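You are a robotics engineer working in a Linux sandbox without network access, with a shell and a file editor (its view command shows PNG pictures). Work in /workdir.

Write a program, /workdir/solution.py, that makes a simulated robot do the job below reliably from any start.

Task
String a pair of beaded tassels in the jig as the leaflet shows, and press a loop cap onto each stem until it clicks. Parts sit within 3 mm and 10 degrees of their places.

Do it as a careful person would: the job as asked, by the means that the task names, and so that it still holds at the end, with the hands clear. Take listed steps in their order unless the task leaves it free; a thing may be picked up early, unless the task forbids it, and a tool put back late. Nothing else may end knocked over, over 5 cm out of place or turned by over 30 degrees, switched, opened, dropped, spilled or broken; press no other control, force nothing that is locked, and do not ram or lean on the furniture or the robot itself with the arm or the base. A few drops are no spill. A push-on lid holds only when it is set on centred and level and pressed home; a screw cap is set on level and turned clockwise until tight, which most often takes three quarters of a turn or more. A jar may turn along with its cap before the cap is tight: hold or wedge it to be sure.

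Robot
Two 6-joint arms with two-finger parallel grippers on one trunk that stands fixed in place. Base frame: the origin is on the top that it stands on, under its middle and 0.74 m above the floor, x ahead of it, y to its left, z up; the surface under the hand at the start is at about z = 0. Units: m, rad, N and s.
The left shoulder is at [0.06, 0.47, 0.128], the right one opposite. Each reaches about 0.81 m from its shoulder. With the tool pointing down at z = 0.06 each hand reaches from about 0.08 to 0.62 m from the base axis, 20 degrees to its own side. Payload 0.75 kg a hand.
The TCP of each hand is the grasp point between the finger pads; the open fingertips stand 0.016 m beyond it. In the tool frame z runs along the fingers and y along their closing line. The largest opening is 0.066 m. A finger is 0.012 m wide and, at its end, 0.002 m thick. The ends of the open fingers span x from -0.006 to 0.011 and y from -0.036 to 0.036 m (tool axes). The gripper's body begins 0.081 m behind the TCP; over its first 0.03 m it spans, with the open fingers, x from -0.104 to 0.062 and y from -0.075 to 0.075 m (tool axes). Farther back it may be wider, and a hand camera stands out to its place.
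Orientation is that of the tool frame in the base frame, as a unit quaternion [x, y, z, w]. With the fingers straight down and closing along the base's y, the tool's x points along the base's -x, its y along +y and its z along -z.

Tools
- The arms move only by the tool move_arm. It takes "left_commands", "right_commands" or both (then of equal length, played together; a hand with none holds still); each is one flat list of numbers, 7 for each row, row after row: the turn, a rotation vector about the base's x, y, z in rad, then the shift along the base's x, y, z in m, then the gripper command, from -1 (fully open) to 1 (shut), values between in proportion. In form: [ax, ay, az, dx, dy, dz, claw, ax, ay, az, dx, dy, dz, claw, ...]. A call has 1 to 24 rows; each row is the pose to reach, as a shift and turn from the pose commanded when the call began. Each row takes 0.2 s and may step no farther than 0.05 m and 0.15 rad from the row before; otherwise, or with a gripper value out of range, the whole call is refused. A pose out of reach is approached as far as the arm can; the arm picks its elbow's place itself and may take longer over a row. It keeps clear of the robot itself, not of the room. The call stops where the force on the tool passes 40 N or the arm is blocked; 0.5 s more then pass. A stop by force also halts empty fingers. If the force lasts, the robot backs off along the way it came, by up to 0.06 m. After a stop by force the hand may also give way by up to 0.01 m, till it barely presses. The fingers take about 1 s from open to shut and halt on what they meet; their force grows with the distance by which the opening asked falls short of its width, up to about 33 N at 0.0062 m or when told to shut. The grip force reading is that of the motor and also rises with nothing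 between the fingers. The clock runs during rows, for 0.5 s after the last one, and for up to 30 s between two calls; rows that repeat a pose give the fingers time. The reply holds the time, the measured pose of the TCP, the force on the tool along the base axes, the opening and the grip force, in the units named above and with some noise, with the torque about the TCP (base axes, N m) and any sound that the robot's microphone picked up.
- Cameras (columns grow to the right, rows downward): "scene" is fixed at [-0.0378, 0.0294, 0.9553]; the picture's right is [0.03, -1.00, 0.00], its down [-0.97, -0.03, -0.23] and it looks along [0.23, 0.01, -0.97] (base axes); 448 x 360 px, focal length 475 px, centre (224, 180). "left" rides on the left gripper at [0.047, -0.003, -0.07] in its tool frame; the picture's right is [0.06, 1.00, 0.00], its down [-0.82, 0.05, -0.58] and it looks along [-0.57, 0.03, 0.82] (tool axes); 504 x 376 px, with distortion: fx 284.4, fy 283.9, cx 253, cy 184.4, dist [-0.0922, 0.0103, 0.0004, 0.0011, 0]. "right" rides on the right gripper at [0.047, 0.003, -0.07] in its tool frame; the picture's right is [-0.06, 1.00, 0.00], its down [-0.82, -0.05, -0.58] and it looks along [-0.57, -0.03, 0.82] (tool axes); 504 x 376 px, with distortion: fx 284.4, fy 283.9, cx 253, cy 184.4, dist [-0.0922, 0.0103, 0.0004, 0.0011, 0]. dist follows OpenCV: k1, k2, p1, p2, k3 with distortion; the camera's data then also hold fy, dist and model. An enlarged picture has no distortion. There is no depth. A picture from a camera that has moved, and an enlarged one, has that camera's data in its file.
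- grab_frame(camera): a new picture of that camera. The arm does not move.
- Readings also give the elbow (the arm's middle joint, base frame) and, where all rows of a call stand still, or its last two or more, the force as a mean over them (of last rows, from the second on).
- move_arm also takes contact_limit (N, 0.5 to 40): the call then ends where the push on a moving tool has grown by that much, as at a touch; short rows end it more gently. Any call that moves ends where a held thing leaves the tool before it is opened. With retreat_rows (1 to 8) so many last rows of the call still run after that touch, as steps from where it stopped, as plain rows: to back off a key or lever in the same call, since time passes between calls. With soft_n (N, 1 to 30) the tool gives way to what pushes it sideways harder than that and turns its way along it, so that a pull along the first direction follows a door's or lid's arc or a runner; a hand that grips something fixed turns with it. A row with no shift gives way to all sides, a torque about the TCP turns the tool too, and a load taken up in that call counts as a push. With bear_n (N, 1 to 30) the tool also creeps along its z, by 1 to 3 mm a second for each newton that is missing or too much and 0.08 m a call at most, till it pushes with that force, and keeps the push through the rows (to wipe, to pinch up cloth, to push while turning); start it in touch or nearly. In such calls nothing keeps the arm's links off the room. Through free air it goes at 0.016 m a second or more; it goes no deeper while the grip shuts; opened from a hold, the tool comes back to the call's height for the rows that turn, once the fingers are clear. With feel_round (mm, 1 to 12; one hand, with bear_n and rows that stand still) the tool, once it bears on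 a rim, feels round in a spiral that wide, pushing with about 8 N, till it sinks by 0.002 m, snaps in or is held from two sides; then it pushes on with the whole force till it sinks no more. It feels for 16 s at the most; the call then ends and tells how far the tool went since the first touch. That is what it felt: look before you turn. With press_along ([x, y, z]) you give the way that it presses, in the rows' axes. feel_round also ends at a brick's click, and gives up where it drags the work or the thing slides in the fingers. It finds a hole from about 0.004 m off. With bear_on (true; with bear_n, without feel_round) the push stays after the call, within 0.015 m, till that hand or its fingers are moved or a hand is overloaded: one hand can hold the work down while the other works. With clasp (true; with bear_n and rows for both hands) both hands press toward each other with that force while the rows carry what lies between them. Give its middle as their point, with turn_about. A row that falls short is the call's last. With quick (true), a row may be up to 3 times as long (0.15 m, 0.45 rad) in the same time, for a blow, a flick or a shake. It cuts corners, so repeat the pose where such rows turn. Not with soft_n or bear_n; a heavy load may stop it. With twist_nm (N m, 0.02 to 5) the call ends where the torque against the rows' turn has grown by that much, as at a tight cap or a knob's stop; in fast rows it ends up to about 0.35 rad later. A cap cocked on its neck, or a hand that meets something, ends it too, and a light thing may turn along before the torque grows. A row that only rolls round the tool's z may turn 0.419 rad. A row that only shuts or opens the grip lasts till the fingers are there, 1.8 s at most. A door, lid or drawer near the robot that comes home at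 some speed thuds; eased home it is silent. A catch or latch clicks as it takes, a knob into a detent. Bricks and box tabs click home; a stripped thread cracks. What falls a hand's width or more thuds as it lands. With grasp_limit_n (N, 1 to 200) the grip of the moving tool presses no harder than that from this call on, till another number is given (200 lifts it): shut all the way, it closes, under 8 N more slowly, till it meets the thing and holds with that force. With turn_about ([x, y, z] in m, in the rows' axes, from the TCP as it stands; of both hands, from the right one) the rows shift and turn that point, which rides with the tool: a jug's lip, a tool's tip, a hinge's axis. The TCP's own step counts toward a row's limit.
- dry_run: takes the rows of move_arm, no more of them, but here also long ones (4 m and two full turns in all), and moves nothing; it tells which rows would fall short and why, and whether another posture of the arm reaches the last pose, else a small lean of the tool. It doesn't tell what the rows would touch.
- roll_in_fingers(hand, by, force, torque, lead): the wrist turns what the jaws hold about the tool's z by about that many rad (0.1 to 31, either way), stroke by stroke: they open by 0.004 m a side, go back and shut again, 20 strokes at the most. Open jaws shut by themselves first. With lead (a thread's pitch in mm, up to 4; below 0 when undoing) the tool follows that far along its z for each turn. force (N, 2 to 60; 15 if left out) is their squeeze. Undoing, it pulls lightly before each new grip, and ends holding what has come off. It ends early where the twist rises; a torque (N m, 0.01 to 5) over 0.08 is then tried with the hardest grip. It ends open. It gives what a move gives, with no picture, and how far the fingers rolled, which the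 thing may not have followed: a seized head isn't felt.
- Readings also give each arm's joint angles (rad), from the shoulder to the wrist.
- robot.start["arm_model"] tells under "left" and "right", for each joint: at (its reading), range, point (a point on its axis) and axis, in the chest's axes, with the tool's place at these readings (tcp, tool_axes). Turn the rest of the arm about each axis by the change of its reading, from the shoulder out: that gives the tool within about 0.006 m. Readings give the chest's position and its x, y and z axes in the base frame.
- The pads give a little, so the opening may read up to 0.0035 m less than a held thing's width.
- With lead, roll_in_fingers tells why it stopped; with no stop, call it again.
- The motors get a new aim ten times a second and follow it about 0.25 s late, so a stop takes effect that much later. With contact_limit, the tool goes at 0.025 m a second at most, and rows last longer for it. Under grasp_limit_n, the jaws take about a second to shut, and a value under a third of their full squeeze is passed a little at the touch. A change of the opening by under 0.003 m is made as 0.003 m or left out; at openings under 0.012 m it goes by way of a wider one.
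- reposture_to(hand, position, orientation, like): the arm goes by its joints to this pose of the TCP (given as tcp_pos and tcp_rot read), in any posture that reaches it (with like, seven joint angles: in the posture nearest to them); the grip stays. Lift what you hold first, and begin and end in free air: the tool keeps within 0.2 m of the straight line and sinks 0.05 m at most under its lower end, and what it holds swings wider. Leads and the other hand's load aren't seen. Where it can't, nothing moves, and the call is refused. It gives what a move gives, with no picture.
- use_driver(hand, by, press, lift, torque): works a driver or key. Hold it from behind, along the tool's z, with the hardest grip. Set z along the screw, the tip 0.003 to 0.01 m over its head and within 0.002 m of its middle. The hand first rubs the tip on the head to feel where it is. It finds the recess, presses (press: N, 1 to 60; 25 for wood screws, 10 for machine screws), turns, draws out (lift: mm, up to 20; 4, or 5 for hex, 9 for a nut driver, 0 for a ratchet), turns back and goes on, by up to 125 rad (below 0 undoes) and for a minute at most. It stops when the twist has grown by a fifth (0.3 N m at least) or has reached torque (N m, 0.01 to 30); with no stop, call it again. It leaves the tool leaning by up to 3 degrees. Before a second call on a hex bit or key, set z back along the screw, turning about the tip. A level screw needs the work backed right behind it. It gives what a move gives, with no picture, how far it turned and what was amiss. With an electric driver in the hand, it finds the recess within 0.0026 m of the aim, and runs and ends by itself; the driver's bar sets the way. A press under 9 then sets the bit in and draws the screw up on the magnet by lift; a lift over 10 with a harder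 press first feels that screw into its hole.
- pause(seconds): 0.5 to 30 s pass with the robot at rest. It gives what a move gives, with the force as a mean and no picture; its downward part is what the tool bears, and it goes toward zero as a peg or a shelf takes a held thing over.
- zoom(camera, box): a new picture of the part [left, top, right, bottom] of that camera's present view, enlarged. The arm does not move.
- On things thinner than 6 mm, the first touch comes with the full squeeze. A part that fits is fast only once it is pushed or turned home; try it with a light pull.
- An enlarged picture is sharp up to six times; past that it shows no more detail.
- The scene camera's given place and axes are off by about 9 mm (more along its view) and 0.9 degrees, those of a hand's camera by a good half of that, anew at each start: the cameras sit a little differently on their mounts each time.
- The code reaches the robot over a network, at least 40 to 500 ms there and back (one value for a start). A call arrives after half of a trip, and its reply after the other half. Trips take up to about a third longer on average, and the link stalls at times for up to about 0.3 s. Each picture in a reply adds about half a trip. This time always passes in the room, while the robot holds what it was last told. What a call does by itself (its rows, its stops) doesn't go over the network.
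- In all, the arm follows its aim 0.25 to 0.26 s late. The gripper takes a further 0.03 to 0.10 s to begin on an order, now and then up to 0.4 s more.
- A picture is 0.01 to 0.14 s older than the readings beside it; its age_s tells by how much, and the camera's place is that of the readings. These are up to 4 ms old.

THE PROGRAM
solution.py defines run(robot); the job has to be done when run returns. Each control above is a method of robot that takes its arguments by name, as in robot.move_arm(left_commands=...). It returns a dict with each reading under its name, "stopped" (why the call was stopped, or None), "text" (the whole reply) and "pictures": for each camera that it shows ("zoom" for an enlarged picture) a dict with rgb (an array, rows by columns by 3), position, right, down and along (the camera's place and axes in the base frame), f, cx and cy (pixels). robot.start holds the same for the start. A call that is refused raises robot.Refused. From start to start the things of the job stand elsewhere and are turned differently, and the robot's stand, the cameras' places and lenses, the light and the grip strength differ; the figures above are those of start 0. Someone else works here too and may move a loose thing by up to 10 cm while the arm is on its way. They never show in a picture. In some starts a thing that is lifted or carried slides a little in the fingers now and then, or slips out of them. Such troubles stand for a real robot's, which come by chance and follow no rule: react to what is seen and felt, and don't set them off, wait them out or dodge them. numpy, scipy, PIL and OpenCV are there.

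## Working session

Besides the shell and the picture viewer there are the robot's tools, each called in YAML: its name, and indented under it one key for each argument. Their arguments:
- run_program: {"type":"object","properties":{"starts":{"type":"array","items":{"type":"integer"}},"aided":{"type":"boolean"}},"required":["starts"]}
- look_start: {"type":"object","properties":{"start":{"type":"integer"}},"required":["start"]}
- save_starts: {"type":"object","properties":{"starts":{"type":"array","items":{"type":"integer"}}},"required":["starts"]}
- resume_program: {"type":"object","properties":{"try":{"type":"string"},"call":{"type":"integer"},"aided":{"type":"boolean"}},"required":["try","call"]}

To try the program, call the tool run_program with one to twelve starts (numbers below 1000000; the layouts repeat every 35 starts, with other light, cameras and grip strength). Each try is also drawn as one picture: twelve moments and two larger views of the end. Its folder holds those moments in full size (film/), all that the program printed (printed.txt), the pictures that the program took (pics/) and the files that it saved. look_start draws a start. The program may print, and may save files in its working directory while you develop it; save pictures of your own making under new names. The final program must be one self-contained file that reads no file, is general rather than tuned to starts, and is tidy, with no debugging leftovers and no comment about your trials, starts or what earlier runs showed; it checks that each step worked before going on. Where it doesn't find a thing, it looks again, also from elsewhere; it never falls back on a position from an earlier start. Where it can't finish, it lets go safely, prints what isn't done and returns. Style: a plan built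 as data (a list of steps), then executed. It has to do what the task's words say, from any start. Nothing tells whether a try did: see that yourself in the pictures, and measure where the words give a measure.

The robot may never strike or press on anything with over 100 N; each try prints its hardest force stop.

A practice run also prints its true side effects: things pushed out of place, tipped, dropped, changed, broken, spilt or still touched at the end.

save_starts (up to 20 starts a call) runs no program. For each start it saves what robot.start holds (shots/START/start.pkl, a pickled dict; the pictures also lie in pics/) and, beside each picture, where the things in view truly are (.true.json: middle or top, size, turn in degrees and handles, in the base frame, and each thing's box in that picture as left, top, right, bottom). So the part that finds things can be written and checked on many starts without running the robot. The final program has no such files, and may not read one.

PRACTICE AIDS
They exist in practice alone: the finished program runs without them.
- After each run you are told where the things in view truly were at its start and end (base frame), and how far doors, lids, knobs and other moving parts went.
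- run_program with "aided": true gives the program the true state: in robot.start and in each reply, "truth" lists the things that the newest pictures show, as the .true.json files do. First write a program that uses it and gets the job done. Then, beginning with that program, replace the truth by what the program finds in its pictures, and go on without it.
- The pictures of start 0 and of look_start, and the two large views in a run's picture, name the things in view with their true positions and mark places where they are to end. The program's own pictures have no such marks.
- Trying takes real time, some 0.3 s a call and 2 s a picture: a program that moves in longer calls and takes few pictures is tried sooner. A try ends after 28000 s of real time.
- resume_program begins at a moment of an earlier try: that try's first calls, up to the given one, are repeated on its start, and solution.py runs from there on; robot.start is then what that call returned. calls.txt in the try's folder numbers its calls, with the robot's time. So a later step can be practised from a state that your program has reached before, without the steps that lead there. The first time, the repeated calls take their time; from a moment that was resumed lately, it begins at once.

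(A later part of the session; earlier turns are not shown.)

```bash
cd /workdir && cat src/c_u_scene.py src/d_arm.py src/e_room.py
```

```text
# ---------------------------------------------------------------- the table from above

class Overview:
    """What several views agree on at one height, as a picture from above with the table made grey."""

    def __init__(self, views, z, pitch):
        self.z, self.pitch, self.corner = z, pitch, np.array([-0.08, -0.56])
        self.size = int(0.66 / pitch), int(1.12 / pitch)
        self.ground = self.points(np.indices(self.size).transpose(1, 2, 0))
        self.layers = np.full((len(views), *self.size, 3), 255, np.uint8)
        for layer, view in zip(self.layers, views):
            pixels = view.pixels(self.ground)
            shown = (sample(view.free(3 * MM), pixels) > 0) & (norm(self.ground - view.position) < 0.48)
            colours = sample(view.rgb, pixels)[shown].astype(np.float32)
            if len(colours) > 100:
                layer[shown] = np.minimum(colours * 120 / table_colour(colours[::7]), 254)
        self.tint = tints(median_shown(self.layers, 120))

    def points(self, cells):
        flat = self.corner + np.asarray(cells) * self.pitch
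        return np.concatenate([flat, np.full_like(flat[..., :1], self.z)], -1)

    def at(self, image, points):
        cells = np.round((points[..., :2] - self.corner) / self.pitch).astype(int)
        return image[tuple(np.moveaxis(np.clip(cells, 0, np.subtract(self.size, 1)), -1, 0))]

    def disc(self, radius):
        return cv2.getStructuringElement(cv2.MORPH_ELLIPSE, (2 * round(radius / self.pitch) + 1,) * 2)

    def peaks(self, image, least, apart):
        """Cells of the highest points, best first."""
        top, cells = (image >= cv2.dilate(image, self.disc(apart))) & (image > least), []
        for cell in np.argwhere(top)[np.argsort(-image[top])]:
            if all(norm(cell - other) * self.pitch > apart for other in cells):
                cells.append(cell)
        return cells

    def wooden_blocks(self, size, dark):
        """Rough poses of light or dark wooden rectangles, best first."""
        red, yellow = self.tint[..., 1], self.tint[..., 2]
        wood = ((red > 0.1) & (red < 0.5) & (yellow > 0.05) & (yellow < 0.5)).astype(np.float32)
        wood *= np.where((red > yellow) == dark, 1, 0.4).astype(np.float32)
        half = int(0.75 * size[0] / self.pitch)
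        around = np.pad(np.indices((2 * half + 1,) * 2).transpose(1, 2, 0) - half, [(0, 0), (0, 0), (0, 1)])
        angles, scores = np.arange(0, 180, 4) * DEG, []
        for angle in angles:
            beyond = (np.abs(around @ about(2, angle) * self.pitch) - size / 2)[..., :2].max(2)
            inside, border = beyond < 0, (beyond >= 0) & (beyond < 12 * MM)
            scores.append(cv2.filter2D(wood, -1, np.float32(inside / inside.sum() - 0.7 * border / border.sum())))
        best = np.argmax(scores, 0)
        return [Pose(self.points(cell) * [1, 1, 0] + UP * size[2], about(2, angles[best[tuple(cell)]]))
                for cell in self.peaks(np.max(scores, 0), 0.2, 0.05)]

    def glints(self):
        """How much, in most views, the grey round a cell changes in every direction, as on a small plain thing."""
        layers = []
        for rgb in self.layers:
            tint = cv2.GaussianBlur(tints(rgb), (0, 0), 0.8 * MM / self.pitch)
            shown = cv2.erode(np.float32(rgb[..., 0] < 255), self.disc(4 * MM))
            grey = cv2.erode(np.float32(norm(tint[..., 1:]) < 0.2), self.disc(1.5 * MM)) * shown
            dx, dy = (np.tanh(8 * slope * MM / self.pitch) * grey for slope in np.gradient(tint[..., 0]))
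            xx, yy, xy = (cv2.GaussianBlur(a * b, (0, 0), 5 * MM / self.pitch) for a, b in ((dx, dx), (dy, dy), (dx, dy)))
            least = np.sqrt(np.maximum((xx + yy) / 2 - np.hypot((xx - yy) / 2, xy), 0))
            layers.append(np.where(cv2.erode(shown, self.disc(4 * MM)) > 0, np.minimum(least * 500, 254), 255))
        return cv2.GaussianBlur(median_shown(np.uint8(layers)[..., None], 0)[..., 0] / np.float32(100), (0, 0), 1)


def median_shown(layers, otherwise):
    """The median of some pictures, in which 255 stands for not shown."""
    count = (layers[..., :1] < 255).sum(0)
    middle = np.take_along_axis(np.sort(layers, axis=0), count[None] // 2 % len(layers), 0)[0]
    return np.where(count > 0, middle, otherwise).astype(np.uint8)


def table_colour(colours):
    tint = norm(tints(colours)[:, 1:])
    return np.median(colours[tint <= np.percentile(tint, 40)], axis=0) + 1


def best_views(views, points, count):
    """The views that show the most of some points, the nearest first."""
    shares = [view.shows(points).mean() for view in views]
    ranked = sorted(zip(shares, views), key=lambda pair: norm(points.mean(0) - pair[1].position) - pair[0])
    return [view for share, view in ranked[:count] if share > 0.4]


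def fit_block(shape, rough, views):
    near = best_views(views, rough.position + shape.edges[::5, :3] @ rough.axes.T, 6)
    if not near:
        return Fit(*rough, 0, 0, np.ones(6))
    patches = [patch(view, rough.position, 1.3 * shape.extent) for view in near]
    guesses = search(shape, patches, about(2, np.arange(-6, 7, 2) * DEG) @ rough.axes, [0.014, 0.014, 0.012], 2)
    return best_fit(shape, guesses, patches, widths=(3, 2, 2, 1.5, 1, 1, 0.7, 0.5), leeway=(5 * MM, 3 * DEG))


def find_jig(views):
    fits = [fit_block(JIG, rough, views) for rough in Overview(views, JIG_SIZE[2], 3 * MM).wooden_blocks(JIG_SIZE, True)[:4]]
    fits = [found for found in fits if found.score > 0.3]
    if not fits:
        raise Trouble("the jig is not to be seen")
    return max(fits, key=lambda found: found.score)


def level(arms, views):
    """Turns and shifts each arm's frame till the table is at z = 0 and both agree on the jig."""
    boards = Overview(views, BOARD_SIZE[2], 3 * MM).wooden_blocks(BOARD_SIZE, False)[:2]
    jig, motions = find_jig(views), []
    for arm in arms:
        own = [view for view in views if view.kinematics is arm]
        board = min(boards, key=lambda pose: norm(pose.position - arm.shoulder), default=None)
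        rows, values = [np.diag(np.repeat([1 / 0.02, 1 / 0.01], 3))], [np.zeros(6)]
        for shape, rough, top, weights in ((BOARD, board, BOARD_SIZE[2], UP), (JIG, jig, JIG_SIZE[2], np.ones(3))):
            found = rough and fit_block(shape, Pose(*rough[:2]), own)
            for corner in shape.bodies[0][:4] if found and found.score > 0.3 else ():
                seen, wanted = found.position + found.axes @ corner, rough.position + rough.axes @ corner
                rows.append(np.c_[np.cross(np.eye(3), seen).T, np.eye(3)] * weights[:, None] / MM)
                values.append((np.r_[wanted[:2], top] - seen) * weights / MM)
        motion = np.linalg.lstsq(np.vstack(rows), np.concatenate(values), rcond=None)[0]
        arm.carry(turn(motion[:3]), motion[3:])
        motions.append(motion)
    for view in views:
        view.place()
    return np.mean(motions, 0)


Box = namedtuple("Box", "position axes half")


def box_distance(box, points):
    beyond = np.abs((points - box.position) @ box.axes) - box.half
    return norm(np.maximum(beyond, 0)) + np.minimum(beyond.max(-1), 0)


def solid(pose, size):
    return Box(pose.position - UP * size[2], pose.axes, size * [0.5, 0.5, 1])


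def find_leaflet(features, overview):
    """The space of the leaflet and its stand: its plane from its features, its ends from its white foot."""
    points = features[features[:, 2] > 0.035]
    if len(points) < 12:
        raise Trouble("the leaflet is not to be seen")
    trios = points[np.random.default_rng(0).integers(len(points), size=(3000, 3))]
    normals = unit(np.cross(trios[:, 1] - trios[:, 0], trios[:, 2] - trios[:, 0]))
    on = np.abs(np.einsum("nki,ni->nk", points - trios[:, :1], normals)) < 4 * MM
    points = points[on[np.argmax(on.sum(1) * (np.abs(np.abs(normals[:, 2]) - 0.5) < 0.2))]]
    normal = np.linalg.svd(points - points.mean(0))[2][2]
    normal *= np.sign(normal[2])
    along = unit(np.cross(UP, normal))
    axes = np.c_[normal, along, np.cross(normal, along)]
    foot = points.mean(0) - axes[:, 2] * points[:, 2].mean() / axes[2, 2]
    foot = foot + np.arange(-0.5, 0.5, 2 * MM)[:, None] * along
    light = overview.at(overview.tint[..., 0], foot[:, None] + np.arange(-16, 22, 2)[:, None] * MM * normal)
    white = np.clip(light[:, :10].max(1) - np.median(light[:, 12:], 1), 0, 0.3)
    middle = foot[ndimage.uniform_filter1d(white, round(LEAFLET_SIZE[1] / (2 * MM))).argmax()]
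    return Box(middle + axes @ (LEAFLET_SIZE * [-0.5, 0, 0.5]), axes, LEAFLET_SIZE / 2 + [10 * MM, 8 * MM, 0])


def find_clutter(overview, blocks):
    """Distance from each cell to large things that are neither table nor one of the blocks."""
    odd = (norm(overview.tint[..., 1:]) > 0.3) | (overview.tint[..., 0] < -0.6)
    for box in blocks:
        odd &= box_distance(box, overview.ground * [1, 1, 0]) > 12 * MM
    odd = cv2.morphologyEx(odd.astype(np.uint8), cv2.MORPH_CLOSE, overview.disc(3 * MM))
    odd = cv2.morphologyEx(odd, cv2.MORPH_OPEN, overview.disc(19 * MM))
    return cv2.distanceTransform(1 - odd, cv2.DIST_L2, 5) * overview.pitch


# ---------------------------------------------------------------- arm control

WIDEST = 66 * MM
# How far each joint's aim has to lead before friction lets it follow.
FRICTION = np.array([2.5, 12, 6.5, 1.5, 3, 3]) / 1000
STIFFNESS = np.array([43, 265, 227, 10.4, 37, 10.4])


class Arm:
    """Moves one arm by its joints and takes its camera's pictures."""

    def __init__(self, robot, hand):
        self.robot, self.hand = robot, hand
        self.side = 1 if hand == "left" else -1
        self.kinematics = Kinematics(robot.start, hand)
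        self.read(robot.start)
        self.camera = View(robot.start["pictures"][hand], self.kinematics, self.opening)
        self.distortion = robot.start["pictures"][hand]["dist"][0]
        self.aim, self.sag, self.slack = self.q.copy(), np.zeros(6), np.zeros(6)
        self.jaws, self.load = WIDEST, None

    def read(self, reply):
        tool = Rotation.from_quat(reply[f"{self.hand}_tcp_rot"]).as_matrix()
        self.q = self.kinematics.read_posture(np.array(reply[f"{self.hand}_tcp_pos"]), tool)
        self.opening = reply[f"{self.hand}_opening"]

    def pose(self):
        return Pose(*self.kinematics.chain(self.q)[:2])

    def spheres(self):
        """Spheres, in the tool's axes, that cover the hand and what it holds."""
        if self.load:
            return np.vstack([hand_spheres(self.opening), load_spheres(*self.load)])
        return hand_spheres(max(self.jaws, self.opening))

    def lead(self):
        return self.sag + FRICTION * self.slack

    def rows(self, route, pace=1.0):
        """Aims, row by row, that take the arm through the route's postures despite sag and friction."""
        posts, paces = [self.aim], []
        for here, goal in zip([self.q, *route], route):
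            self.slack += (np.sign(goal - here) - self.slack) * np.minimum(np.abs(goal - here) / 0.002, 1)
            posts += [here + self.lead(), goal + self.lead()]
            paces += [1.0, pace]
        posts = np.array(posts)
        tcp, tool = self.kinematics.read_chain(np.linspace(posts[:-1], posts[1:], 7))[:2]
        shift, twist = norm(np.diff(tcp, axis=0)), norm(np.diff(tool, axis=0).reshape(6, -1, 9)) / np.sqrt(2)
        cost = np.max([shift.max(0) / 0.0078, twist.max(0) / 0.0235, np.abs(np.diff(posts, axis=0)).max(1) / 0.22], 0)
        cost = np.r_[0, np.cumsum(cost / paces + 1e-6)]
        count = int(np.ceil(cost[-1] + 0.5))
        marks = cost[-1] * np.minimum(np.arange(1, count + 2) / (count - 0.5), 1)
        return list(np.array([np.interp(marks, cost, joint) for joint in posts.T]).T)

    def commands(self, rows):
        start, chain = self.kinematics.read_chain(self.aim), self.kinematics.read_chain(np.array(rows))
        claw = np.full(len(rows), np.clip(1 - 2 * self.jaws / WIDEST, -1, 1))
        return np.c_[turn_of(chain.tool @ start.tool.T), chain.tcp - start.tcp, claw].ravel().tolist()

    def line(self, goal):
        """Postures along the straight way from the present pose to another."""
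        here = self.pose()
        shift, twist = goal.position - here.position, turn_of(goal.axes @ here.axes.T)
        count = 1 + int(max(norm(shift) / 0.012, norm(twist) / 0.1))
        shares = np.arange(1, count + 1)[:, None] / count
        return list(self.kinematics.posture(here.position + shares * shift, turn(shares * twist) @ here.axes))

    def follow(self, route, pace=1.0):
        """Goes through free air."""
        follow_together({self: route}, pace)

    def lift(self, height, pace=0.5):
        self.follow(self.line(shifted(self.pose(), UP * height)), pace)

    def glide(self, goal, pace, **options):
        """Goes straight to a pose, perhaps in touch with something."""
        return play({self: self.rows(self.line(goal), pace)}, **options)

    def settle(self, goal, point, tolerance, pace=0.25, tries=5):
        """Goes straight to a pose and mends it till a point of the tool is near enough to its place."""
        for _ in range(tries):
            self.follow(self.line(goal), pace)
            if norm(self.miss(goal, point) / tolerance) < 1:
                break

    def miss(self, goal, point):
        here = self.pose()
        return here.position - goal.position + (here.axes - goal.axes) @ point

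    def push(self, goal, point, force):
        """Bears with a force on something that holds a point of the tool at its place in a pose."""
        q = self.kinematics.posture(*goal)
        chain = self.kinematics.chain(q)
        pivots = np.array([self.kinematics.shoulder] * 2 + [chain.elbow] + [chain.wrist] * 3)
        give = np.cross(chain.axes, goal.position + goal.axes @ point - pivots) @ force / STIFFNESS
        aim = q + self.sag + give + FRICTION * np.tanh(give / 0.004)
        return play({self: list(np.linspace(self.aim, aim, 3)[1:])})

    def set_jaws(self, width, **options):
        self.jaws = width
        return play({self: [self.aim]}, **options)

    def sight(self, q):
        """The view that the camera would have in a posture."""
        view = copy.copy(self.camera)
        view.q, view.opening = q, self.opening
        view.place()
        return view

    def look(self):
        return View(self.robot.grab_frame(camera=self.hand)["pictures"][self.hand], self.kinematics, self.opening)

    def zoom(self, point, radius):
        """An enlarged view of a point's surroundings."""
        view, size = self.sight(self.q), np.array(self.camera.rgb.shape[1::-1])
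        off = np.clip(view.pixels(point), 0, size) - view.centre
        middle = view.centre + off * (1 + self.distortion * np.sum(np.square(off / view.f)))
        span = size * np.clip(2 * radius * view.f / max(view.depth(point), MM) / size[1], 1 / 6, 0.9)
        corner = np.clip(middle - span / 2, 0, size - span)
        reply = self.robot.zoom(camera=self.hand, box=[int(v) for v in (*corner, *(corner + span))])
        return View(reply["pictures"]["zoom"], self.kinematics, self.opening)


def play(rows, **options):
    """Plays rows of aims on one arm or both; returns the last reply."""
    count = max(map(len, rows.values()))
    rows = {arm: own + [own[-1]] * (count - len(own)) for arm, own in rows.items()}
    for first in range(0, count, 24):
        batch = {arm: own[first:first + 24] for arm, own in rows.items()}
        lists = {f"{arm.hand}_commands": arm.commands(own) for arm, own in batch.items()}
        robot = next(iter(rows)).robot
        try:
            reply = robot.move_arm(**lists, **options)
        except robot.Refused as refusal:
            raise Trouble(f"a move was refused: {refusal}") from refusal
        for arm, own in batch.items():
            arm.read(reply)
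            arm.aim = arm.q + arm.lead() if reply["stopped"] else own[-1]
        if reply["stopped"]:
            break
    return reply


def follow_together(routes, pace=1.0):
    """Takes one arm or both through free air, and learns their sag from where they come to rest."""
    reply = play({arm: arm.rows(route, pace) for arm, route in routes.items()})
    if reply["stopped"]:
        raise Trouble(f"the arm was stopped: {reply['stopped']}")
    for arm, route in routes.items():
        arm.sag += (0.6 if len(route) == 1 and pace < 0.5 else 1) * (arm.aim - arm.q - arm.lead())


# ---------------------------------------------------------------- keeping clear

def finger_spheres():
    rows = []
    for back in (1, 5, 11, 19, 30, 46, 66, 82):
        radius = min(0.75 + 0.21 * back, 14)
        rows += [(x, radius, 15.8 - back, radius + 0.08 * back)
                 for x in np.linspace(-1 - 0.41 * back + radius, 8.7 + 0.3 * back - radius, 3)]
    return np.array(rows) * MM


# Spheres (x, y, z, radius) that cover the hand in the tool's axes, each with a margin.
FINGER_SPHERES = finger_spheres()
BODY_SPHERES = np.array([(x, y, -90, 22) for x in (-10, 10) for y in (-62, -32, 0, 32, 62)]
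                        + [(53, 0, -86, 24), (36, 0, -104, 28), (-70, 0, -118, 34), (-102, 0, -118, 36)]
                        + [(0, 0, z, 52) for z in (-130, -165, -200)]) * MM
# Upright cylinders (x, y, radius, top): the robot's mast and the arms' feet.
ROBOT_COLUMNS = [(0.01, 0, 0.06, 1.0), (0.06, 0.47, 0.075, 0.17), (0.06, -0.47, 0.075, 0.17),
                 (0.06, 0.47, 0.11, 0.025), (0.06, -0.47, 0.11, 0.025)]
CLUTTER_HEIGHT = 40 * MM


def hand_spheres(opening):
    fingers = [(FINGER_SPHERES + [0, opening / 2, 0, 0]) * [1, side, 1, 1] for side in (-1, 1)]
    return np.vstack([*fingers, BODY_SPHERES])


class Obstacles:
    """What an arm has to keep clear of at one moment."""

    def __init__(self, room, arm, columns):
        self.room, self.kinematics = room, arm.kinematics
        self.boxes, self.columns = room.boxes(), np.array(columns, np.float32)

    def distance(self, points):
        x, y, z = np.moveaxis(points.astype(np.float32)[..., None], -2, 0)
        aside = np.hypot(x - self.columns[:, 0], y - self.columns[:, 1]) - self.columns[:, 2]
        above = z - self.columns[:, 3]
        least = (np.hypot(np.maximum(aside, 0), np.maximum(above, 0)) + np.minimum(np.maximum(aside, above), 0)).min(-1)
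        clutter = np.hypot(self.room.overview.at(self.room.clutter, points), np.maximum(z[..., 0] - CLUTTER_HEIGHT, 0))
        return np.min([least, clutter, z[..., 0]] + [box_distance(box, points) for box in self.boxes], 0)

    def clearance(self, q, spheres):
        """For each posture, the least gap round the hand's spheres and the forearm."""
        chain = self.kinematics.chain(q)
        hand = chain.tcp[:, None] + spheres[:, :3] @ chain.tool.transpose(0, 2, 1)
        forearm = np.linspace(chain.wrist, chain.elbow, 6, axis=1)[:, 1:]
        return (self.distance(np.concatenate([hand, forearm], 1)) - np.r_[spheres[:, 3], [0.055] * 5]).min(1)

    def strain(self, q):
        """A cost that grows near the ends of the joints' useful ranges, and is endless beyond them."""
        lowest = np.maximum(self.kinematics.limits[:, 0] + 0.08, [-2, -9, 0.5, -9, 0.25, -9])
        spare = np.minimum(q - lowest, np.minimum(self.kinematics.limits[:, 1] - 0.06, [2, 9, 9, 9, 9, 9]) - q)
        return np.where(spare.min(-1) > 0, np.sum((0.12 / (np.abs(spare) + 0.04)) ** 2, -1), np.inf)

    def route(self, start, goal, spheres, margin=12 * MM):
        """Postures by which to reach a goal: the shortest clear way through some raised postures."""
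        ends, chance = self.kinematics.chain(np.array([start, goal])), np.random.default_rng(0)
        posts = [np.array([start, goal])]
        for rise in (0.025, 0.06, 0.11, 0.18):
            between = start + np.linspace(0, 1, 5)[:, None] * (goal - start)
            for strayed in (between, *between + chance.normal(size=(4, 5, 6)) * [0.2, 0.2, 0.2, 0.3, 0.3, 0.4]):
                chain = self.kinematics.chain(strayed)
                posts.append(self.kinematics.posture(chain.tcp + UP * rise, chain.tool))
        posts = np.vstack(posts)
        gaps = self.clearance(posts, spheres)

        def is_clear(q, gap):
            away = norm(self.kinematics.chain(q).tcp[:, None] - ends.tcp)
            return gap > np.minimum(margin, (gaps[:2] - MM + margin * away / 0.12).min(1))

        posts = posts[(np.arange(len(posts)) < 2) | np.isfinite(self.strain(posts)) & is_clear(posts, gaps)]
        tcp = self.kinematics.chain(posts).tcp
        lengths = np.hypot(norm(tcp[:, None] - tcp), 0.25 * norm(posts[:, None] - posts)) + 0.01
        checked = set()
        while True:
            before, path = dijkstra(lengths, indices=1, return_predecessors=True)[1], [0]
            while path[-1] > 1 or len(path) == 1:
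                path.append(before[path[-1]])
            if path[-1] < 0:
                if margin > 4 * MM:
                    return self.route(start, goal, spheres, margin / 2)
                raise Trouble("there is no clear way")
            for a, b in set(zip(path, path[1:])) - checked:
                q = np.linspace(posts[a], posts[b], 2 + int(lengths[a, b] / 0.008))
                checked.add((a, b))
                if not is_clear(q, self.clearance(q, spheres)).all():
                    lengths[a, b] = lengths[b, a] = np.inf
                    break
            else:
                return list(posts[path[1:]])
```

```bash
cd /workdir && cat src/e_stock.py src/f_grasp.py
```

```text
# ---------------------------------------------------------------- the room and its parts

# Poses of the left hand (x, y, z, yaw, pitch, roll) that the right hand mirrors.
READY, PARKED = (0.25, 0.22, 0.26, 0, 0, 0), (0.28, 0.48, 0.27, -30, 10, 0)
SURVEY = [(0.23, 0.14, 0.24, 70, 35, 5), (0.22, 0.36, 0.24, 60, 35, -25), (0.14, 0.22, 0.24, 20, 30, 0),
          (0.14, 0.16, 0.23, -20, -15, -10), (0.33, 0.18, 0.24, -40, -5, -5), (0.22, 0.25, 0.23, -50, -35, 0),
          (0.19, 0.36, 0.24, -60, 5, 0), (0.31, 0.35, 0.24, -80, 25, 10), (0.33, 0.22, 0.24, -100, 30, 20),
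          (0.25, 0.38, 0.24, -130, 35, 0), (0.23, 0.15, 0.24, -170, 35, 10), (0.24, 0.24, 0.24, -190, 30, 0)]
SURVEY_VARIANTS = [(0, 0, 0, 0, 0, 0), (0, 0.02, 0.015, 12, 0, 0), (0, 0.01, 0.03, -10, 5, 0)]


def mirrored(arm, place):
    x, y, z, yaw, pitch, roll = place
    return Pose(np.array([x, y * arm.side, z]), tool_axes(yaw * arm.side * DEG, pitch * DEG, roll * arm.side * DEG))


def survey(arms, variant):
    """Views of the whole table from both hands, which stay above all that stands on it."""
    def go(place):
        follow_together({arm: [arm.kinematics.posture(*mirrored(arm, place))] for arm in arms})

    views = []
    go(READY)
    for place in SURVEY:
        go(np.add(place, SURVEY_VARIANTS[variant % len(SURVEY_VARIANTS)]))
        views += [arm.look() for arm in arms]
    go(READY)
    go(PARKED)
    return views


def fit_part(kind, guesses, patches, **options):
    """The best fit from some guesses; for a loop cap, with the turn of its loop."""
    if kind.shape is not CAP:
        return best_fit(kind.shape, guesses, patches, **options)
    looped = []
    for body in (fit(CAP, guess, patches, **options) for guess in guesses):
        around = [patch(view, body.position, LOOPED_CAP.extent + 3 * MM, view.held) for view in patches]
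        looped += search(LOOPED_CAP, around, body.axes @ about(2, np.arange(0, 180, 12) * DEG), [0, 0, 0], 1)
    return best_fit(LOOPED_CAP, looped, patches, **options)


def fit_resting(kind, views, ground, count, reach=7 * MM):
    """A kind's best pose near a point of the ground: upright, or with its axis in one of count directions."""
    others, play, options = directions(count, 0 if kind.two_ended else -1), 15 * DEG, {}
    if kind.shape is TASSEL:
        others, play = about(2, np.arange(0, 360, 6) * DEG) @ about(1, 91 * DEG), 3 * DEG
        options = {"widths": (3, 2, 1.5, 1, 0.7, 0.5, 0.4)}
    patches, fits = [patch(view, ground + UP * kind.foot, kind.span + reach + 3 * MM) for view in views], []
    for orientations, depth, play in ((np.eye(3)[None], 0, 2 * DEG), (others, 3 * MM * (len(views) > 1), play)):
        heights = -(orientations[:, 2] @ kind.shape.points.T).min(1) - kind.foot
        guesses = search(kind.shape, patches, orientations, [reach, reach, depth], 2 + count // 100, heights)
        if kind.shape is CAP and orientations is others:
            guesses += [Pose(guess.position, guess.axes @ about(0, np.pi)) for guess in guesses[:2]]
        fits.append(fit_part(kind, guesses, patches, leeway=([4 * MM, 4 * MM, 1.5 * MM], play), **options))
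    return fits[1] if fits[1].evidence > fits[0].evidence + 3 * len(views) else fits[0]


class Part:
    """Something loose: the kinds that it may be, each with its best pose, and the close views of it."""

    def __init__(self, fits, surety):
        self.surety, self.views, self.known, self.failures = surety, [], False, 0
        self.weigh(fits)

    def weigh(self, fits):
        self.fits = fits
        self.assume(max(fits, key=lambda kind: fits[kind].evidence))

    def assume(self, kind):
        self.kind, self.pose = kind, Pose(*self.fits[kind][:2])

    def doubt(self, kind):
        """A cost for taking it to be of a kind."""
        if kind not in self.fits:
            return np.inf
        behind = max(found.score for found in self.fits.values()) - self.fits[kind].score
        return 12 * behind - 4 * np.log(self.surety) + 2 * self.failures

    def columns(self):
        """Upright cylinders (x, y, radius, top) that hold it."""
        if self.kind.shape is TASSEL:
            along, radii = np.array([[-19, 0, 20, *range(40, 134, 10)], [14, 13, 13] + [5] * 10]) * MM
            x, y, z = (self.pose.position + along[:, None] * self.pose.axes[:, 2]).T
            return list(zip(x, y, radii, z + radii))
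        points, (x, y, z) = self.kind.shape.points @ self.pose.axes.T, self.pose.position
        columns = [(x, y, norm(points[:, :2]).max(), z + points[:, 2].max())]
        if self.kind.shape is CAP:
            x, y, z = self.pose.position + self.pose.axes[:, 2] * LOOP_HEIGHT
            columns.append((x, y, 5 * MM, z + 5 * MM))
        return columns


class Stem:
    """A socket of the jig and what is strung in it."""

    def __init__(self, arm, socket):
        self.arm, self.strung, self.fast = arm, [], False
        self.place(socket)

    def place(self, socket):
        self.socket, self.tip = socket, socket + UP * (TASSEL_LENGTH - SOCKET_DEPTH)

    def bare(self):
        """The length of stem above the last part."""
        return TASSEL_LENGTH - sum(kind.rise for kind in self.strung)

    def top(self):
        """Where the last part's origin rests."""
        kind = self.strung[-1]
        return self.tip + UP * (kind.foot - (CAP_DEPTH if kind.shape is CAP else self.bare() + kind.rise))

    def stations(self, kind, gap=6 * MM):
        """Where the next part's origin is just before it goes on, and where it is let go."""
        if kind.shape is TASSEL:
            return [self.socket + UP * (kind.foot + 6 * MM), self.socket + UP * (kind.foot - SOCKET_DEPTH + MM)]
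        depth = CAP_DEPTH if kind.shape is CAP else min(self.bare() - gap, 45 * MM)
        return [self.tip + UP * (kind.foot + 5 * MM), self.tip + UP * (kind.foot - depth)]

    def columns(self):
        x, y, z = self.tip
        columns = [(x, y, 3 * MM, z)] if self.strung else []
        for kind, top in zip(self.strung, z - TASSEL_LENGTH + np.cumsum([kind.rise for kind in self.strung])):
            columns.append((x, y, kind.shape.radius, top + (26 * MM if kind.shape is CAP else 0)))
        return columns


class Room:
    """The table and what is on it."""

    def __init__(self, arms, views, features):
        self.arms, self.parts, self.blanks, self.surveys = arms, [], [], 0
        self.overview = Overview(views, 14 * MM, 1.5 * MM)
        self.jig, self.leaflet = find_jig(views), find_leaflet(features, self.overview)
        rough = Overview(views, BOARD_SIZE[2], 3 * MM).wooden_blocks(BOARD_SIZE, False)[:2]
        self.boards = [board for board in (fit_block(BOARD, pose, views) for pose in rough) if board.score > 0.25]
        self.clutter = find_clutter(self.overview, self.boxes())
        pins = grid([-1, 0, 1], [-1, 0, 1], [0]) * PIN_PITCH
        self.fixtures = ROBOT_COLUMNS + [(x, y, 2.5 * MM, PIN_TOP) for board in self.boards
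                                         for x, y, _ in board.position + pins @ board.axes.T]
        sockets = min([self.sockets(), self.sockets()[::-1]],
                      key=lambda pair: sum(norm(pair - [arm.kinematics.shoulder for arm in arms]) ** 4))
        self.stems = [Stem(arm, socket) for arm, socket in zip(arms, sockets)]
        self.find_parts(views)
        self.fixtures += [(*part.pose.position[:2], 19 * MM, PIN_TOP + MM) for part in self.parts
                          if part.kind.shape is TASSEL]

    def update(self, views):
        """Takes in a new survey."""
        with contextlib.suppress(Trouble):
            self.jig = find_jig(views)
        for stem in self.stems:
            socket = min(self.sockets(), key=lambda socket: norm(socket - stem.socket))
            if norm(socket - stem.socket) > 4 * MM:
                stem.place(socket)
        self.find_parts(views)

    def sockets(self):
        return self.jig.position * [1, 1, 0] + UP * JIG_SIZE[2] + np.outer([1, -1], self.lengthwise()) * SOCKET_OFFSET

    def lengthwise(self):
        return unit(self.jig.axes[:, 0] * [1, 1, 0])

    def boxes(self):
        return [self.leaflet, solid(self.jig, JIG_SIZE), *(solid(board, BOARD_SIZE) for board in self.boards)]

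    def obstacles(self, arm, without=()):
        """All but some parts or stems, with the other arm parked."""
        things = [thing for thing in self.parts + self.stems if thing not in without]
        parked = (PARKED[0], -arm.side * PARKED[1], 0.11, 0.6)
        return Obstacles(self, arm, [*self.fixtures, parked, *(column for thing in things for column in thing.columns())])

    def ground(self, point):
        """The point of the table, a board or the jig under another; at an edge, one between their heights."""
        around = point * [1, 1, 0] + 6 * MM * heading(np.arange(6))
        tops = [(box_distance(box, around) < 0) * (box.position[2] + box.half[2]) for box in self.boxes()[1:]]
        return np.r_[point[:2], np.max(tops, 0).mean()]

    def sightings(self, views):
        """Rows of a colour, a point where something small of that colour shows, and how clearly."""
        for z, on_jig in ((11 * MM, False), (JIG_SIZE[2] + 8 * MM, True)):
            overview = Overview(views, z, 1.2 * MM)
            cells = overview.ground
            area = ((box_distance(self.boxes()[1], cells * [1, 1, 0]) < 0) == on_jig) & (cells[..., 0] > 0)
            area &= (self.overview.at(self.clutter, cells) > 9 * MM) & (box_distance(self.leaflet, cells) > -4 * MM)
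            for x, y, radius in [column[:3] for column in ROBOT_COLUMNS] + [(*s[:2], 22 * MM) for s in self.sockets()]:
                area &= norm(cells[..., :2] - [x, y]) > radius
            maps = {colour: cv2.GaussianBlur(np.float32(mask), (0, 0), 4) * 1.8
                    for colour, mask in colour_masks(overview.tint).items()}
            maps["plain"] = overview.glints() / 2
            for colour, image in maps.items():
                for cell in map(tuple, overview.peaks(image, 0.5, 14 * MM)):
                    if area[cell]:
                        yield colour, cells[cell], min(image[cell], 1)

    def find_parts(self, views):
        parts, self.parts, self.stale = [], [], False
        self.surveys += 1
        for colour, point, clearness in self.sightings(views):
            near = best_views(views, point + 12 * MM * heading(np.arange(6)), 4)
            if near:
                fits = {kind: fit_resting(kind, near, self.ground(point), 40)
                        for kind in KINDS.values() if kind.colour == colour}
                score = max(found.score for found in fits.values())
                parts.append(Part(fits, clearness * np.clip(score / 0.4, 0.1, 1)))
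                parts[-1].failures = 3 * sum(norm((point - blank)[:2]) < 8 * MM for blank in self.blanks)
        for part in sorted(parts, key=lambda part: -part.surety):
            if part.surety > 0.3 and all(norm((part.pose.position - other.pose.position)[:2]) > 11 * MM
                                         for other in self.parts):
                self.parts.append(part)
        DEV('stock', self)  # dev

    def likeliest(self, kind, arm):
        """The part that is best taken for a kind by an arm, or None."""
        def cost(part):
            place = part.pose.position
            astray = min(box_distance(box, place) for box in self.boxes()[1:])
            return part.doubt(kind) + (astray / 0.08) ** 2 - 2 * np.tanh(place[1] * arm.side / 0.1) - part.known

        return min((part for part in self.parts if cost(part) < 16), key=cost, default=None)


# ---------------------------------------------------------------- choosing grasps

YAWS = np.arange(-180, 180, 15) * DEG
# The tool's pitch against a part's axis.
PITCHES = np.arange(-40, 71, 5) * DEG
# Where a part may lie between the pads (tool x, y, z), with a cost for being near their ends.
PAD_SPOTS, PAD_COSTS = np.array([(4, 0, 8), (4, 0, 10.5), (4, 0, 12.5), (2, 0, 13), (6, 0, 12.5)]) * MM, [0, 0.3, 1, 2, 2]
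APPROACH = 32 * MM
Grasp = namedtuple("Grasp", "tool way jaws held cost")


def within(outer, inner):
    """A pose that is given in another's axes, in the axes of the base."""
    return Pose(outer.position + (outer.axes @ inner.position[..., None])[..., 0], outer.axes @ inner.axes)


def inverse(pose):
    axes = np.swapaxes(pose.axes, -1, -2)
    return Pose(-(axes @ pose.position[..., None])[..., 0], axes)


def shifted(pose, shift):
    return Pose(pose.position + shift, pose.axes)


def pick_row(poses, index):
    return Pose(poses.position[index], poses.axes[index])


def cheapest(poses, costs, lack):
    if not np.isfinite(costs).any():
        raise Trouble(f"there is {lack}")
    return pick_row(poses, costs.argmin())


def holds(kind, pitch, spot=PAD_SPOTS[2]):
    """A part's pose in the tool's axes when gripped at a pitch and at a spot of the pads."""
    axes = np.swapaxes(tool_axes(0 * pitch, pitch), -1, -2)
    return Pose(spot - axes[..., 2] * kind.hold, axes)


def load_spheres(kind, held):
    if kind.shape is TASSEL:
        along, radii = np.array([[-19, 0, 23, 54], [16, 14, 14, 8]]) * MM
    else:
        along, radii = np.zeros(1), np.array([kind.shape.extent])
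    return np.c_[held.position + along[:, None] * held.axes[:, 2], radii]


def overhang(kind, held):
    """How far the fingertips reach below a held part's lower face."""
    tips = FINGER[:2] - held.position[..., None, :]
    return -(tips @ held.axes[..., 2:])[..., 0].min(-1) - kind.foot


def pose_costs(obstacles, stations, opening, least):
    """For tool poses that go through some stations: a cost that grows with strain and narrow gaps."""
    postures = [obstacles.kinematics.posture(*station) for station in stations]
    costs = np.max([obstacles.strain(q) for q in postures], 0)
    costs[(np.abs(np.diff(postures, axis=0)) > 1).any((0, 2))] = np.inf
    gaps = np.full(len(costs), np.inf)
    for q in postures:
        alive = np.isfinite(costs) & (gaps > least)
        gaps[alive] = np.minimum(gaps[alive], obstacles.clearance(q[alive], hand_spheres(opening)))
    return np.where(gaps > least, costs + (2.5 * MM / (np.abs(gaps - least) + 1.2 * MM)) ** 2, np.inf)


def deliveries(obstacles, kind, held, places, yaws=YAWS):
    """For each hold and each yaw: the cost of leading the part upright through some places."""
    hold, yaw = grid(np.arange(len(held.position)), np.arange(len(yaws))).T
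    stations = [within(Pose(place, about(2, yaws[yaw])), inverse(pick_row(held, hold))) for place in places]
    return pose_costs(obstacles, stations, kind.width + 6 * MM, 0).reshape(-1, len(yaws))


def upright_frames(part):
    """Axes of a part with each end that may be the upper one along z, and y level."""
    ups = part.pose.axes[:, 2] * np.array([[1], [-1]])[:1 + part.kind.two_ended]
    return about(2, np.arctan2(ups[:, 1], ups[:, 0])) @ about(1, np.arccos(np.clip(ups[:, 2], -1, 1)))


def best_grasp(obstacles, part, pitch_costs, near=None):
    """The cheapest grasp of a part, given what each pitch costs later on; None if there is none."""
    kind, frames = part.kind, upright_frames(part)
    end, yaw, pitch, spot = grid(*map(np.arange, map(len, (frames, YAWS, PITCHES, PAD_SPOTS)))).T
    held = holds(kind, PITCHES[pitch], PAD_SPOTS[spot])
    tool = within(Pose(part.pose.position, frames[end] @ about(2, YAWS[yaw])), inverse(held))
    costs = pitch_costs[pitch] + np.take(PAD_COSTS, spot) + (angle_between(tool.axes[:, :, 2], -UP) / 0.6) ** 2
    costs += (tool.axes[:, 2, 1] / 0.2) ** 2
    if near is not None:
        costs += np.minimum(np.sum(np.square(tool.axes - near), (1, 2)) / 0.2, 2.5)
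    usable = np.isfinite(costs) & (tool.axes[:, 2, 2] < -0.6) & (np.abs(tool.axes[:, 2, 1]) < 0.45)
    if kind.shape is CAP:
        usable &= overhang(kind, held) < 0.5 * MM
    rows = np.flatnonzero(usable)
    tool, held, costs = pick_row(tool, rows), pick_row(held, rows), costs[rows]
    way = APPROACH * unit(UP - tool.axes[:, :, 1] * tool.axes[:, 2:, 1])
    stations, options = [shifted(tool, way * share) for share in (0, 0.35, 1)], []
    for gap, penalty in ((5.5 * MM, 0), (3 * MM, 2)):
        jaws = max(kind.width + 2 * gap, 14 * MM)
        total = costs + penalty + pose_costs(obstacles, stations, jaws, 0.5 * MM)
        if np.isfinite(total).any():
            i = total.argmin()
            options.append(Grasp(pick_row(tool, i), way[i], jaws, pick_row(held, i), total[i]))
            if total[i] < costs.min() + 3:
                break
    return min(options, key=lambda grasp: grasp.cost, default=None)


def pitch_costs(obstacles, kind, places):
    """What each pitch costs when the part is led through some places."""
    costs = deliveries(obstacles, kind, holds(kind, PITCHES), places).min(1)
    return costs + ((PITCHES - 8 * DEG) / (20 * DEG if kind.shape is TASSEL else 40 * DEG)) ** 2


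def viewpoint(arm, obstacles, point, shunned=None):
    """A clear pose from which the camera looks down on a point, not too near a shunned place."""
    yaw, pitch, back = grid(YAWS, np.arange(-30, 61, 15) * DEG, [45 * MM, 75 * MM, 120 * MM]).T
    axes = tool_axes(yaw, pitch)
    tools = Pose(point - axes[:, :, 2] * back[:, None] - axes[:, :, 0] * 10 * MM, axes)
    cameras = within(tools, Pose(*arm.kinematics.camera_in_tool())).position
    costs = pose_costs(obstacles, [tools], arm.jaws, 5 * MM) + back / 0.05
    costs += ((angle_between(cameras - point, UP) - 24 * DEG) / (12 * DEG)) ** 2
    costs += 0.3 * np.sum(np.square(arm.kinematics.posture(*tools) - arm.q), 1)
    if shunned is not None:
        costs += 20 * (angle_between(cameras - point, shunned - point) < 25 * DEG)
    return cheapest(tools, costs, "no place to look from")


def lookout(arm, obstacles, hover, target, size, shunned):
    """A pose near the hover from which the camera sees a target past the fingers and their load."""
    kind, held = arm.load
    offsets = grid(np.arange(-60, 61, 10), np.arange(-60, 61, 10), [5, 20]) * MM
    postures = arm.kinematics.posture(hover.position + offsets, np.broadcast_to(hover.axes, (len(offsets), 3, 3)))
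    view = arm.sight(arm.kinematics.posture(*hover))
    sights, load = target - offsets - view.position, within(hover, held).position - view.position
    seen = angle_between(sights, load) > size / norm(sights) + (kind.shape.radius + 3 * MM) / norm(load)
    seen &= view.shows((target - offsets)[:, None] + size * np.array([X, -X, Y, -Y])).reshape(-1, 4).all(1)
    costs = obstacles.strain(postures) + (norm(offsets) / 0.04) ** 2 + 100 * ~seen
    costs += ((angle_between(sights, -UP) - 24 * DEG) / (10 * DEG)) ** 2
    costs += 200 * (obstacles.clearance(postures, arm.spheres()) < 3 * MM)
    if shunned is not None:
        costs += 20 * (angle_between(sights, target - shunned) < 15 * DEG)
    return shifted(hover, offsets[costs.argmin()])


def resting_place(arm, obstacles, near):
    """A pose that sets the load on a free spot of the table near a point, as upright as the hand allows."""
    kind, held = arm.load
    spots = grid(np.arange(0.1, 0.43, 0.02), np.arange(-0.36, 0.37, 0.02), [0.07])
    crowding = (0.07 - obstacles.distance(spots)) / (3 * MM) + norm(spots - near) / 0.05
    rows = np.argsort(crowding)[:12]
    spot, yaw, pitch = grid(rows, np.arange(len(YAWS)), np.arange(-60, 61, 10)).T
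    axes = tool_axes(YAWS[yaw], pitch * DEG)
    points = np.vstack([held.position + kind.shape.points @ held.axes.T, FINGER[:2]]) - held.position
    places = spots[spot] * [1, 1, 0] + np.outer(2.5 * MM - (axes[:, 2] @ points.T).min(1), UP)
    tools = Pose(places - axes @ held.position, axes)
    tilt = angle_between(axes @ held.axes[:, 2], UP)
    costs = crowding[spot] + pose_costs(obstacles, [tools, shifted(tools, UP * APPROACH)], kind.width + 10 * MM, 0)
    costs += (np.minimum(tilt, np.pi - tilt if kind.two_ended else np.pi) / (15 * DEG)) ** 2
    return cheapest(tools, costs + 0.1 * np.sum(np.square(arm.kinematics.posture(*tools) - arm.q), 1), "no free spot")
```

```bash
cd /workdir && cat src/g_look.py src/h_skills.py
```

```text
# ---------------------------------------------------------------- going about and looking closely

# The least share of a shape's edges that shows where the thing truly is.
SEEN = 0.36


def travel(room, arm, goal):
    """Takes an arm to a pose by a clear way, once the other arm is parked."""
    for other in room.arms:
        if other is not arm:
            park(room, other)
    arm.follow(room.obstacles(arm).route(arm.q, arm.kinematics.posture(*goal), arm.spheres()))


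def is_parked(arm):
    return norm(arm.pose().position - mirrored(arm, PARKED).position) < 0.04


def park(room, arm):
    if not is_parked(arm):
        arm.follow(room.obstacles(arm).route(arm.q, arm.kinematics.posture(*mirrored(arm, PARKED)), arm.spheres()))


def take_stock(room):
    for arm in room.arms:
        park(room, arm)
        arm.jaws = WIDEST
    room.update(survey(room.arms, room.surveys))


def whole(kind):
    return LOOPED_CAP if kind.shape is CAP else kind.shape


def examine(room, arm, part):
    """Looks at a part from where the arm is; tells whether it is there."""
    place = part.pose.position
    view = arm.look() if part.kind.shape is TASSEL else arm.zoom(place, 24 * MM)
    part.views = part.views[-2:] + [view]
    if not part.known:
        part.weigh({kind: fit_resting(kind, part.views, room.ground(place), 300) for kind in part.fits})
    shape, patches = whole(part.kind), [patch(view, part.pose.position, part.kind.span + 7 * MM)]
    guesses = search(shape, patches, [part.pose.axes], [4 * MM, 4 * MM, 0], 1)
    found = best_fit(shape, guesses, patches, leeway=([3 * MM, 3 * MM, 0.7 * MM], 2 * DEG))
    DEV('examine', shape, found, view, Pose(place, part.pose.axes), part)  # dev
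    if found.score < SEEN:
        return False
    apart = max(angle_between(other.position - place, view.position - place) for other in part.views)
    if part.known or apart > 20 * DEG or found.axes[2, 2] > np.cos(7 * DEG):
        part.known, part.surety = True, 1.0
        part.weigh({part.kind: found})
    return True


def examine_load(arm, anew=True):
    """Measures how the part lies in the fingers; returns how far its leading end has moved."""
    kind, held = arm.load
    radius = 36 * MM if kind.shape is TASSEL else kind.span + 6 * MM
    view = arm.zoom(within(arm.pose(), held).position, radius).in_tool()
    patches = [patch(view, held.position, radius + 4 * MM, held=True)]
    if kind.shape is TASSEL:
        found = fit(TASSEL, held, patches, (4, 3, 2, 1.5, 1, 0.7, 0.5, 0.4), ([6 * MM, 4 * MM, 2 * MM], 3 * DEG))
    else:
        found = fit(whole(kind), held, patches, leeway=([2 * MM, 0.5 * MM, MM], 4 * DEG))
        if anew or found.score < 0.5:
            guesses = search(kind.shape, patches, held.axes @ directions(120, 0.3), [5 * MM, MM, 3 * MM], 3)
            other = fit_part(kind, guesses, patches, leeway=([2 * MM, 0.5 * MM, 1.5 * MM], 6 * DEG))
            found = other if other.evidence > found.evidence + 2 else found
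    DEV('held', whole(kind), found, view, held)  # dev
    if found.score < (0.25 if kind.shape is TASSEL else SEEN):
        raise Trouble(f"the {kind.name} does not lie in the fingers as it should")
    arm.load = kind, Pose(*found[:2])
    return norm(leading_end(kind, held) - leading_end(*arm.load))


def leading_end(kind, pose):
    return pose.position - pose.axes[:, 2] * kind.foot


def find_upright(arm, shape, place, reach):
    """Looks for an upright shape near a place whose height is known; gives the fit or None."""
    view = arm.zoom(place, min(shape.extent, shape.radius + 6 * MM) + reach + 4 * MM)
    patches = [patch(view, place, shape.extent + reach + 5 * MM)]
    guesses = [search(shape, patches, [about(2, turned)], [reach, reach, 0], 1)[0]
               for turned in (np.arange(0, 180, 15) * DEG if shape is LOOPED_CAP else [0.0])]
    found = best_fit(shape, guesses, patches, widths=(0.6, 0.4, 0.3, 0.25, 0.25),
                     leeway=([3 * MM, 3 * MM, 0.3 * MM], np.multiply([1.5, 1.5, 10], DEG)))
    DEV('target', shape, found, view, Pose(place, np.eye(3)))  # dev
    return found if found.score > SEEN else None


def find_topmost(room, arm, stem):
    """Looks, from several sides if need be, for a stem's last part in its place; gives the fit or None."""
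    kind = stem.strung[-1]
    shape, place = (rod(12 * MM), stem.tip) if kind.shape is TASSEL else (whole(kind), stem.top())
    shunned = None
    for attempt in range(3):
        if attempt or not arm.sight(arm.q).shows(place + shape.radius * heading(np.arange(6))).all():
            travel(room, arm, viewpoint(arm, room.obstacles(arm), place, shunned))
        found = find_upright(arm, shape, place, 4 * MM)
        if found:
            return found
        shunned = arm.sight(arm.q).position
    return None


# ---------------------------------------------------------------- picking up and putting down

GRIP_FORCE = 15
Pick = namedtuple("Pick", "arm grasp direct cost")


def choose_pick(room, stem, part):
    """The best way to take a part: by either arm, perhaps brushing other beads, perhaps only to set it down anew."""
    beads = [other for other in room.parts if other.kind.shape is not TASSEL]
    looker = next((arm for arm in room.arms if part.views and part.views[-1].kinematics is arm.kinematics), stem.arm)
    ways = [(4 * (arm is not looker) + 20 * brushing + 14 * (not direct), arm, brushing, direct)
            for arm in room.arms for brushing in (False, True) for direct in (True, False)]
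    best = Pick(looker, None, False, np.inf)
    for penalty, arm, brushing, direct in sorted(ways, key=lambda way: way[0])[:None if part.known else 2]:
        if best.cost < penalty + 5:
            break
        costs = np.zeros(len(PITCHES))
        if direct:
            costs = pitch_costs(room.obstacles(arm, [stem, part]), part.kind, stem.stations(part.kind))
        near = arm.pose().axes if part.views and arm is looker else None
        grasp = best_grasp(room.obstacles(arm, [part] + beads * brushing), part, costs, near)
        if grasp and grasp.cost + penalty < best.cost:
            best = Pick(arm, grasp, direct, grasp.cost + penalty)
    DEV('pick', part, best)  # dev
    return best


def is_above(arm, grasp):
    here = arm.pose()
    off = arm.miss(shifted(grasp.tool, grasp.way), PAD_SPOTS[1])
    return norm(off[:2]) < 10 * MM and abs(off[2]) < 15 * MM and norm(turn_of(here.axes @ grasp.tool.axes.T)) < 20 * DEG


def descend(arm, tool, way):
    """Brings the open fingers to a pose along a way, and exactly so at its end."""
    arm.settle(shifted(tool, 0.6 * way), PAD_SPOTS[1], [2 * MM, 2 * MM, 5 * MM], tries=2)
    arm.settle(tool, PAD_SPOTS[1], [1.5 * MM, 1.5 * MM, MM], 0.15, 3)


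def grip(room, arm, part, grasp):
    """Takes a part from above it and lifts it; tells whether the jaws found it."""
    kind, arm.jaws = part.kind, grasp.jaws
    descend(arm, grasp.tool, grasp.way)
    DEV('grasp', arm, grasp)  # dev
    arm.set_jaws(0, grasp_limit_n=GRIP_FORCE)
    DEV('shut', arm)  # dev
    if max(kind.width - 4 * MM, 0.6 * MM) < arm.opening < kind.width + 1.5 * MM:
        room.parts.remove(part)
        arm.load = kind, within(inverse(arm.pose()), Pose(part.pose.position, part.pose.axes))
        if arm.load[1].axes[:, 2] @ grasp.held.axes[:, 2] < 0:
            arm.load = kind, Pose(arm.load[1].position, arm.load[1].axes @ about(0, np.pi))
    else:
        arm.set_jaws(grasp.jaws)
        part.views, part.known, part.failures = [], False, part.failures + 1
    arm.lift(APPROACH, 0.4)
    return arm.load is not None


def put_down(room, arm, near):
    """Sets the load on a free spot of the table."""
    goal = resting_place(arm, room.obstacles(arm), near)
    travel(room, arm, shifted(goal, UP * APPROACH))
    descend(arm, goal, UP * APPROACH)
    kind, held = arm.load
    room.parts.append(Part({kind: Fit(*within(arm.pose(), held), 1, 1, None)}, 1.0))
    arm.load = None
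    arm.set_jaws(max(kind.width + 10 * MM, 16 * MM))
    arm.lift(APPROACH)
    DEV('put down', kind.name, room.parts[-1].pose.position * 1e3)  # dev


def fetch(room, stem, kind):
    """Gets a part of a kind into a hand that can string it, and returns that arm."""
    last_survey = room.surveys + 3
    for _ in range(24):
        part = room.likeliest(kind, stem.arm)
        if room.stale or part is None:
            if room.surveys == last_survey:
                break
            take_stock(room)
            continue
        part.assume(kind)
        arm, grasp, direct, _ = choose_pick(room, stem, part)
        if part.known and grasp is None:
            part.views, part.known, part.failures = [], False, part.failures + 3
        elif part.known and is_above(arm, grasp):
            if grip(room, arm, part, grasp):
                if direct:
                    return arm
                examine_load(arm)
                put_down(room, arm, (stem.socket + arm.pose().position) / 2)
        else:
            if grasp and (part.known or not part.views):
                arm.jaws, goal = grasp.jaws, shifted(grasp.tool, grasp.way)
            else:
                arm = arm if part.views else min(room.arms, key=lambda arm: -arm.side * part.pose.position[1])
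                shunned = part.views[-1].position if part.views else None
                goal = viewpoint(arm, room.obstacles(arm), part.pose.position, shunned)
            travel(room, arm, goal)
            if not examine(room, arm, part):
                room.parts.remove(part)
                room.blanks.append(part.pose.position)
                room.stale = part.surety > 0.7 and not part.failures
    raise Trouble(f"no {kind.name} could be found and taken")


# ---------------------------------------------------------------- stringing

def upright(arm, place):
    """The tool's pose, nearest to the present one, that has the held part upright at a place."""
    held, tool = arm.load[1], arm.pose().axes
    tool = swing(tool @ held.axes[:, 2], UP) @ tool
    return Pose(place - tool @ held.position, tool)


def load_stations(arm, stem):
    return stem.stations(arm.load[0], max(6 * MM, overhang(*arm.load) + 3 * MM))


def bring(room, arm, stem, shunned):
    """Carries the load near its target and measures both; tells whether the target showed."""
    kind, held = arm.load
    places = load_stations(arm, stem)
    tools = within(Pose(places[0], about(2, YAWS)), inverse(held))
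    costs = deliveries(room.obstacles(arm, [stem]), kind, pick_row(held, None), places)[0]
    costs += 0.15 * np.sum(np.square(arm.kinematics.posture(*tools) - arm.q), 1)
    hover = cheapest(tools, costs, f"no way to string the {kind.name} as it is held")
    shape, target = (SOCKET, stem.socket) if kind.shape is TASSEL else (rod(min(stem.bare() - 2 * MM, 12 * MM)), stem.tip)
    travel(room, arm, lookout(arm, room.obstacles(arm), hover, target, shape.radius + 4 * MM, shunned))
    examine_load(arm)
    found = find_upright(arm, shape, target, 4 * MM if shunned is None else 7 * MM)
    if found and kind.shape is TASSEL:
        stem.place(np.r_[found.position[:2], target[2]])
    elif found:
        stem.tip = np.r_[found.position[:2], target[2]]
    return found is not None


def thread(arm, stem):
    """Lowers the load over the stem, or into the socket; if it meets a rim instead, lifts it again and says no."""
    above, below = load_stations(arm, stem)
    arm.follow(arm.line(upright(arm, above + UP * 5 * MM)), 0.4)
    examine_load(arm, anew=False)
    hover, end = upright(arm, above), leading_end(*arm.load)
    arm.settle(hover, end, [0.8 * MM, 0.8 * MM, 2.5 * MM], 0.15)
    DEV('hover', arm, hover, end)  # dev
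    for depth, allowed in ((14 * MM, 5.3 * MM), (24 * MM, 8 * MM), (np.inf, np.inf)):
        first, goal = depth == 14 * MM, shifted(hover, -UP * min(depth, max(above[2] - below[2], 14 * MM)))
        stopped = arm.glide(goal, 0.1)["stopped"]
        DEV('down', arm, goal, end)  # dev
        if not is_holding(arm):
            raise Trouble(f"the {arm.load[0].name} left the fingers")
        if stopped or arm.miss(goal, end)[2] > allowed or first and examine_load(arm, anew=False) > 2.5 * MM:
            arm.follow(arm.line(shifted(hover, UP * 12 * MM)), 0.3)
            return False
        if depth >= above[2] - below[2]:
            return True


def is_holding(arm):
    return arm.load is not None and arm.opening > max(arm.load[0].width / 3, 0.6 * MM)


def withdraw(arm, stem, opening):
    """Opens the fingers and lifts them clear of a stem."""
    arm.load = None
    arm.set_jaws(opening)
    arm.lift(max(stem.tip[2] + 30 * MM - arm.pose().position[2], 30 * MM), 0.6)


def string(room, stem, kind):
    """Puts a tassel into its socket or a part onto its stem, and sees it in its place."""
    arm, shunned = fetch(room, stem, kind), None
    for _ in range(4):
        found = bring(room, arm, stem, shunned)
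        shunned = arm.sight(arm.q).position
        if found and thread(arm, stem):
            withdraw(arm, stem, max(kind.width + 10 * MM, 16 * MM))
            if confirm(room, arm, stem, kind):
                return
            break
    room.stale = True
    raise Trouble(f"the {kind.name} has not got to its place")


def confirm(room, arm, stem, kind):
    """Counts a part as strung unless it is not to be seen in its place."""
    stem.strung.append(kind)
    found = find_topmost(room, arm, stem)
    DEV('done', arm, stem)  # dev
    if found is None:
        stem.strung.pop()
    return found is not None
```

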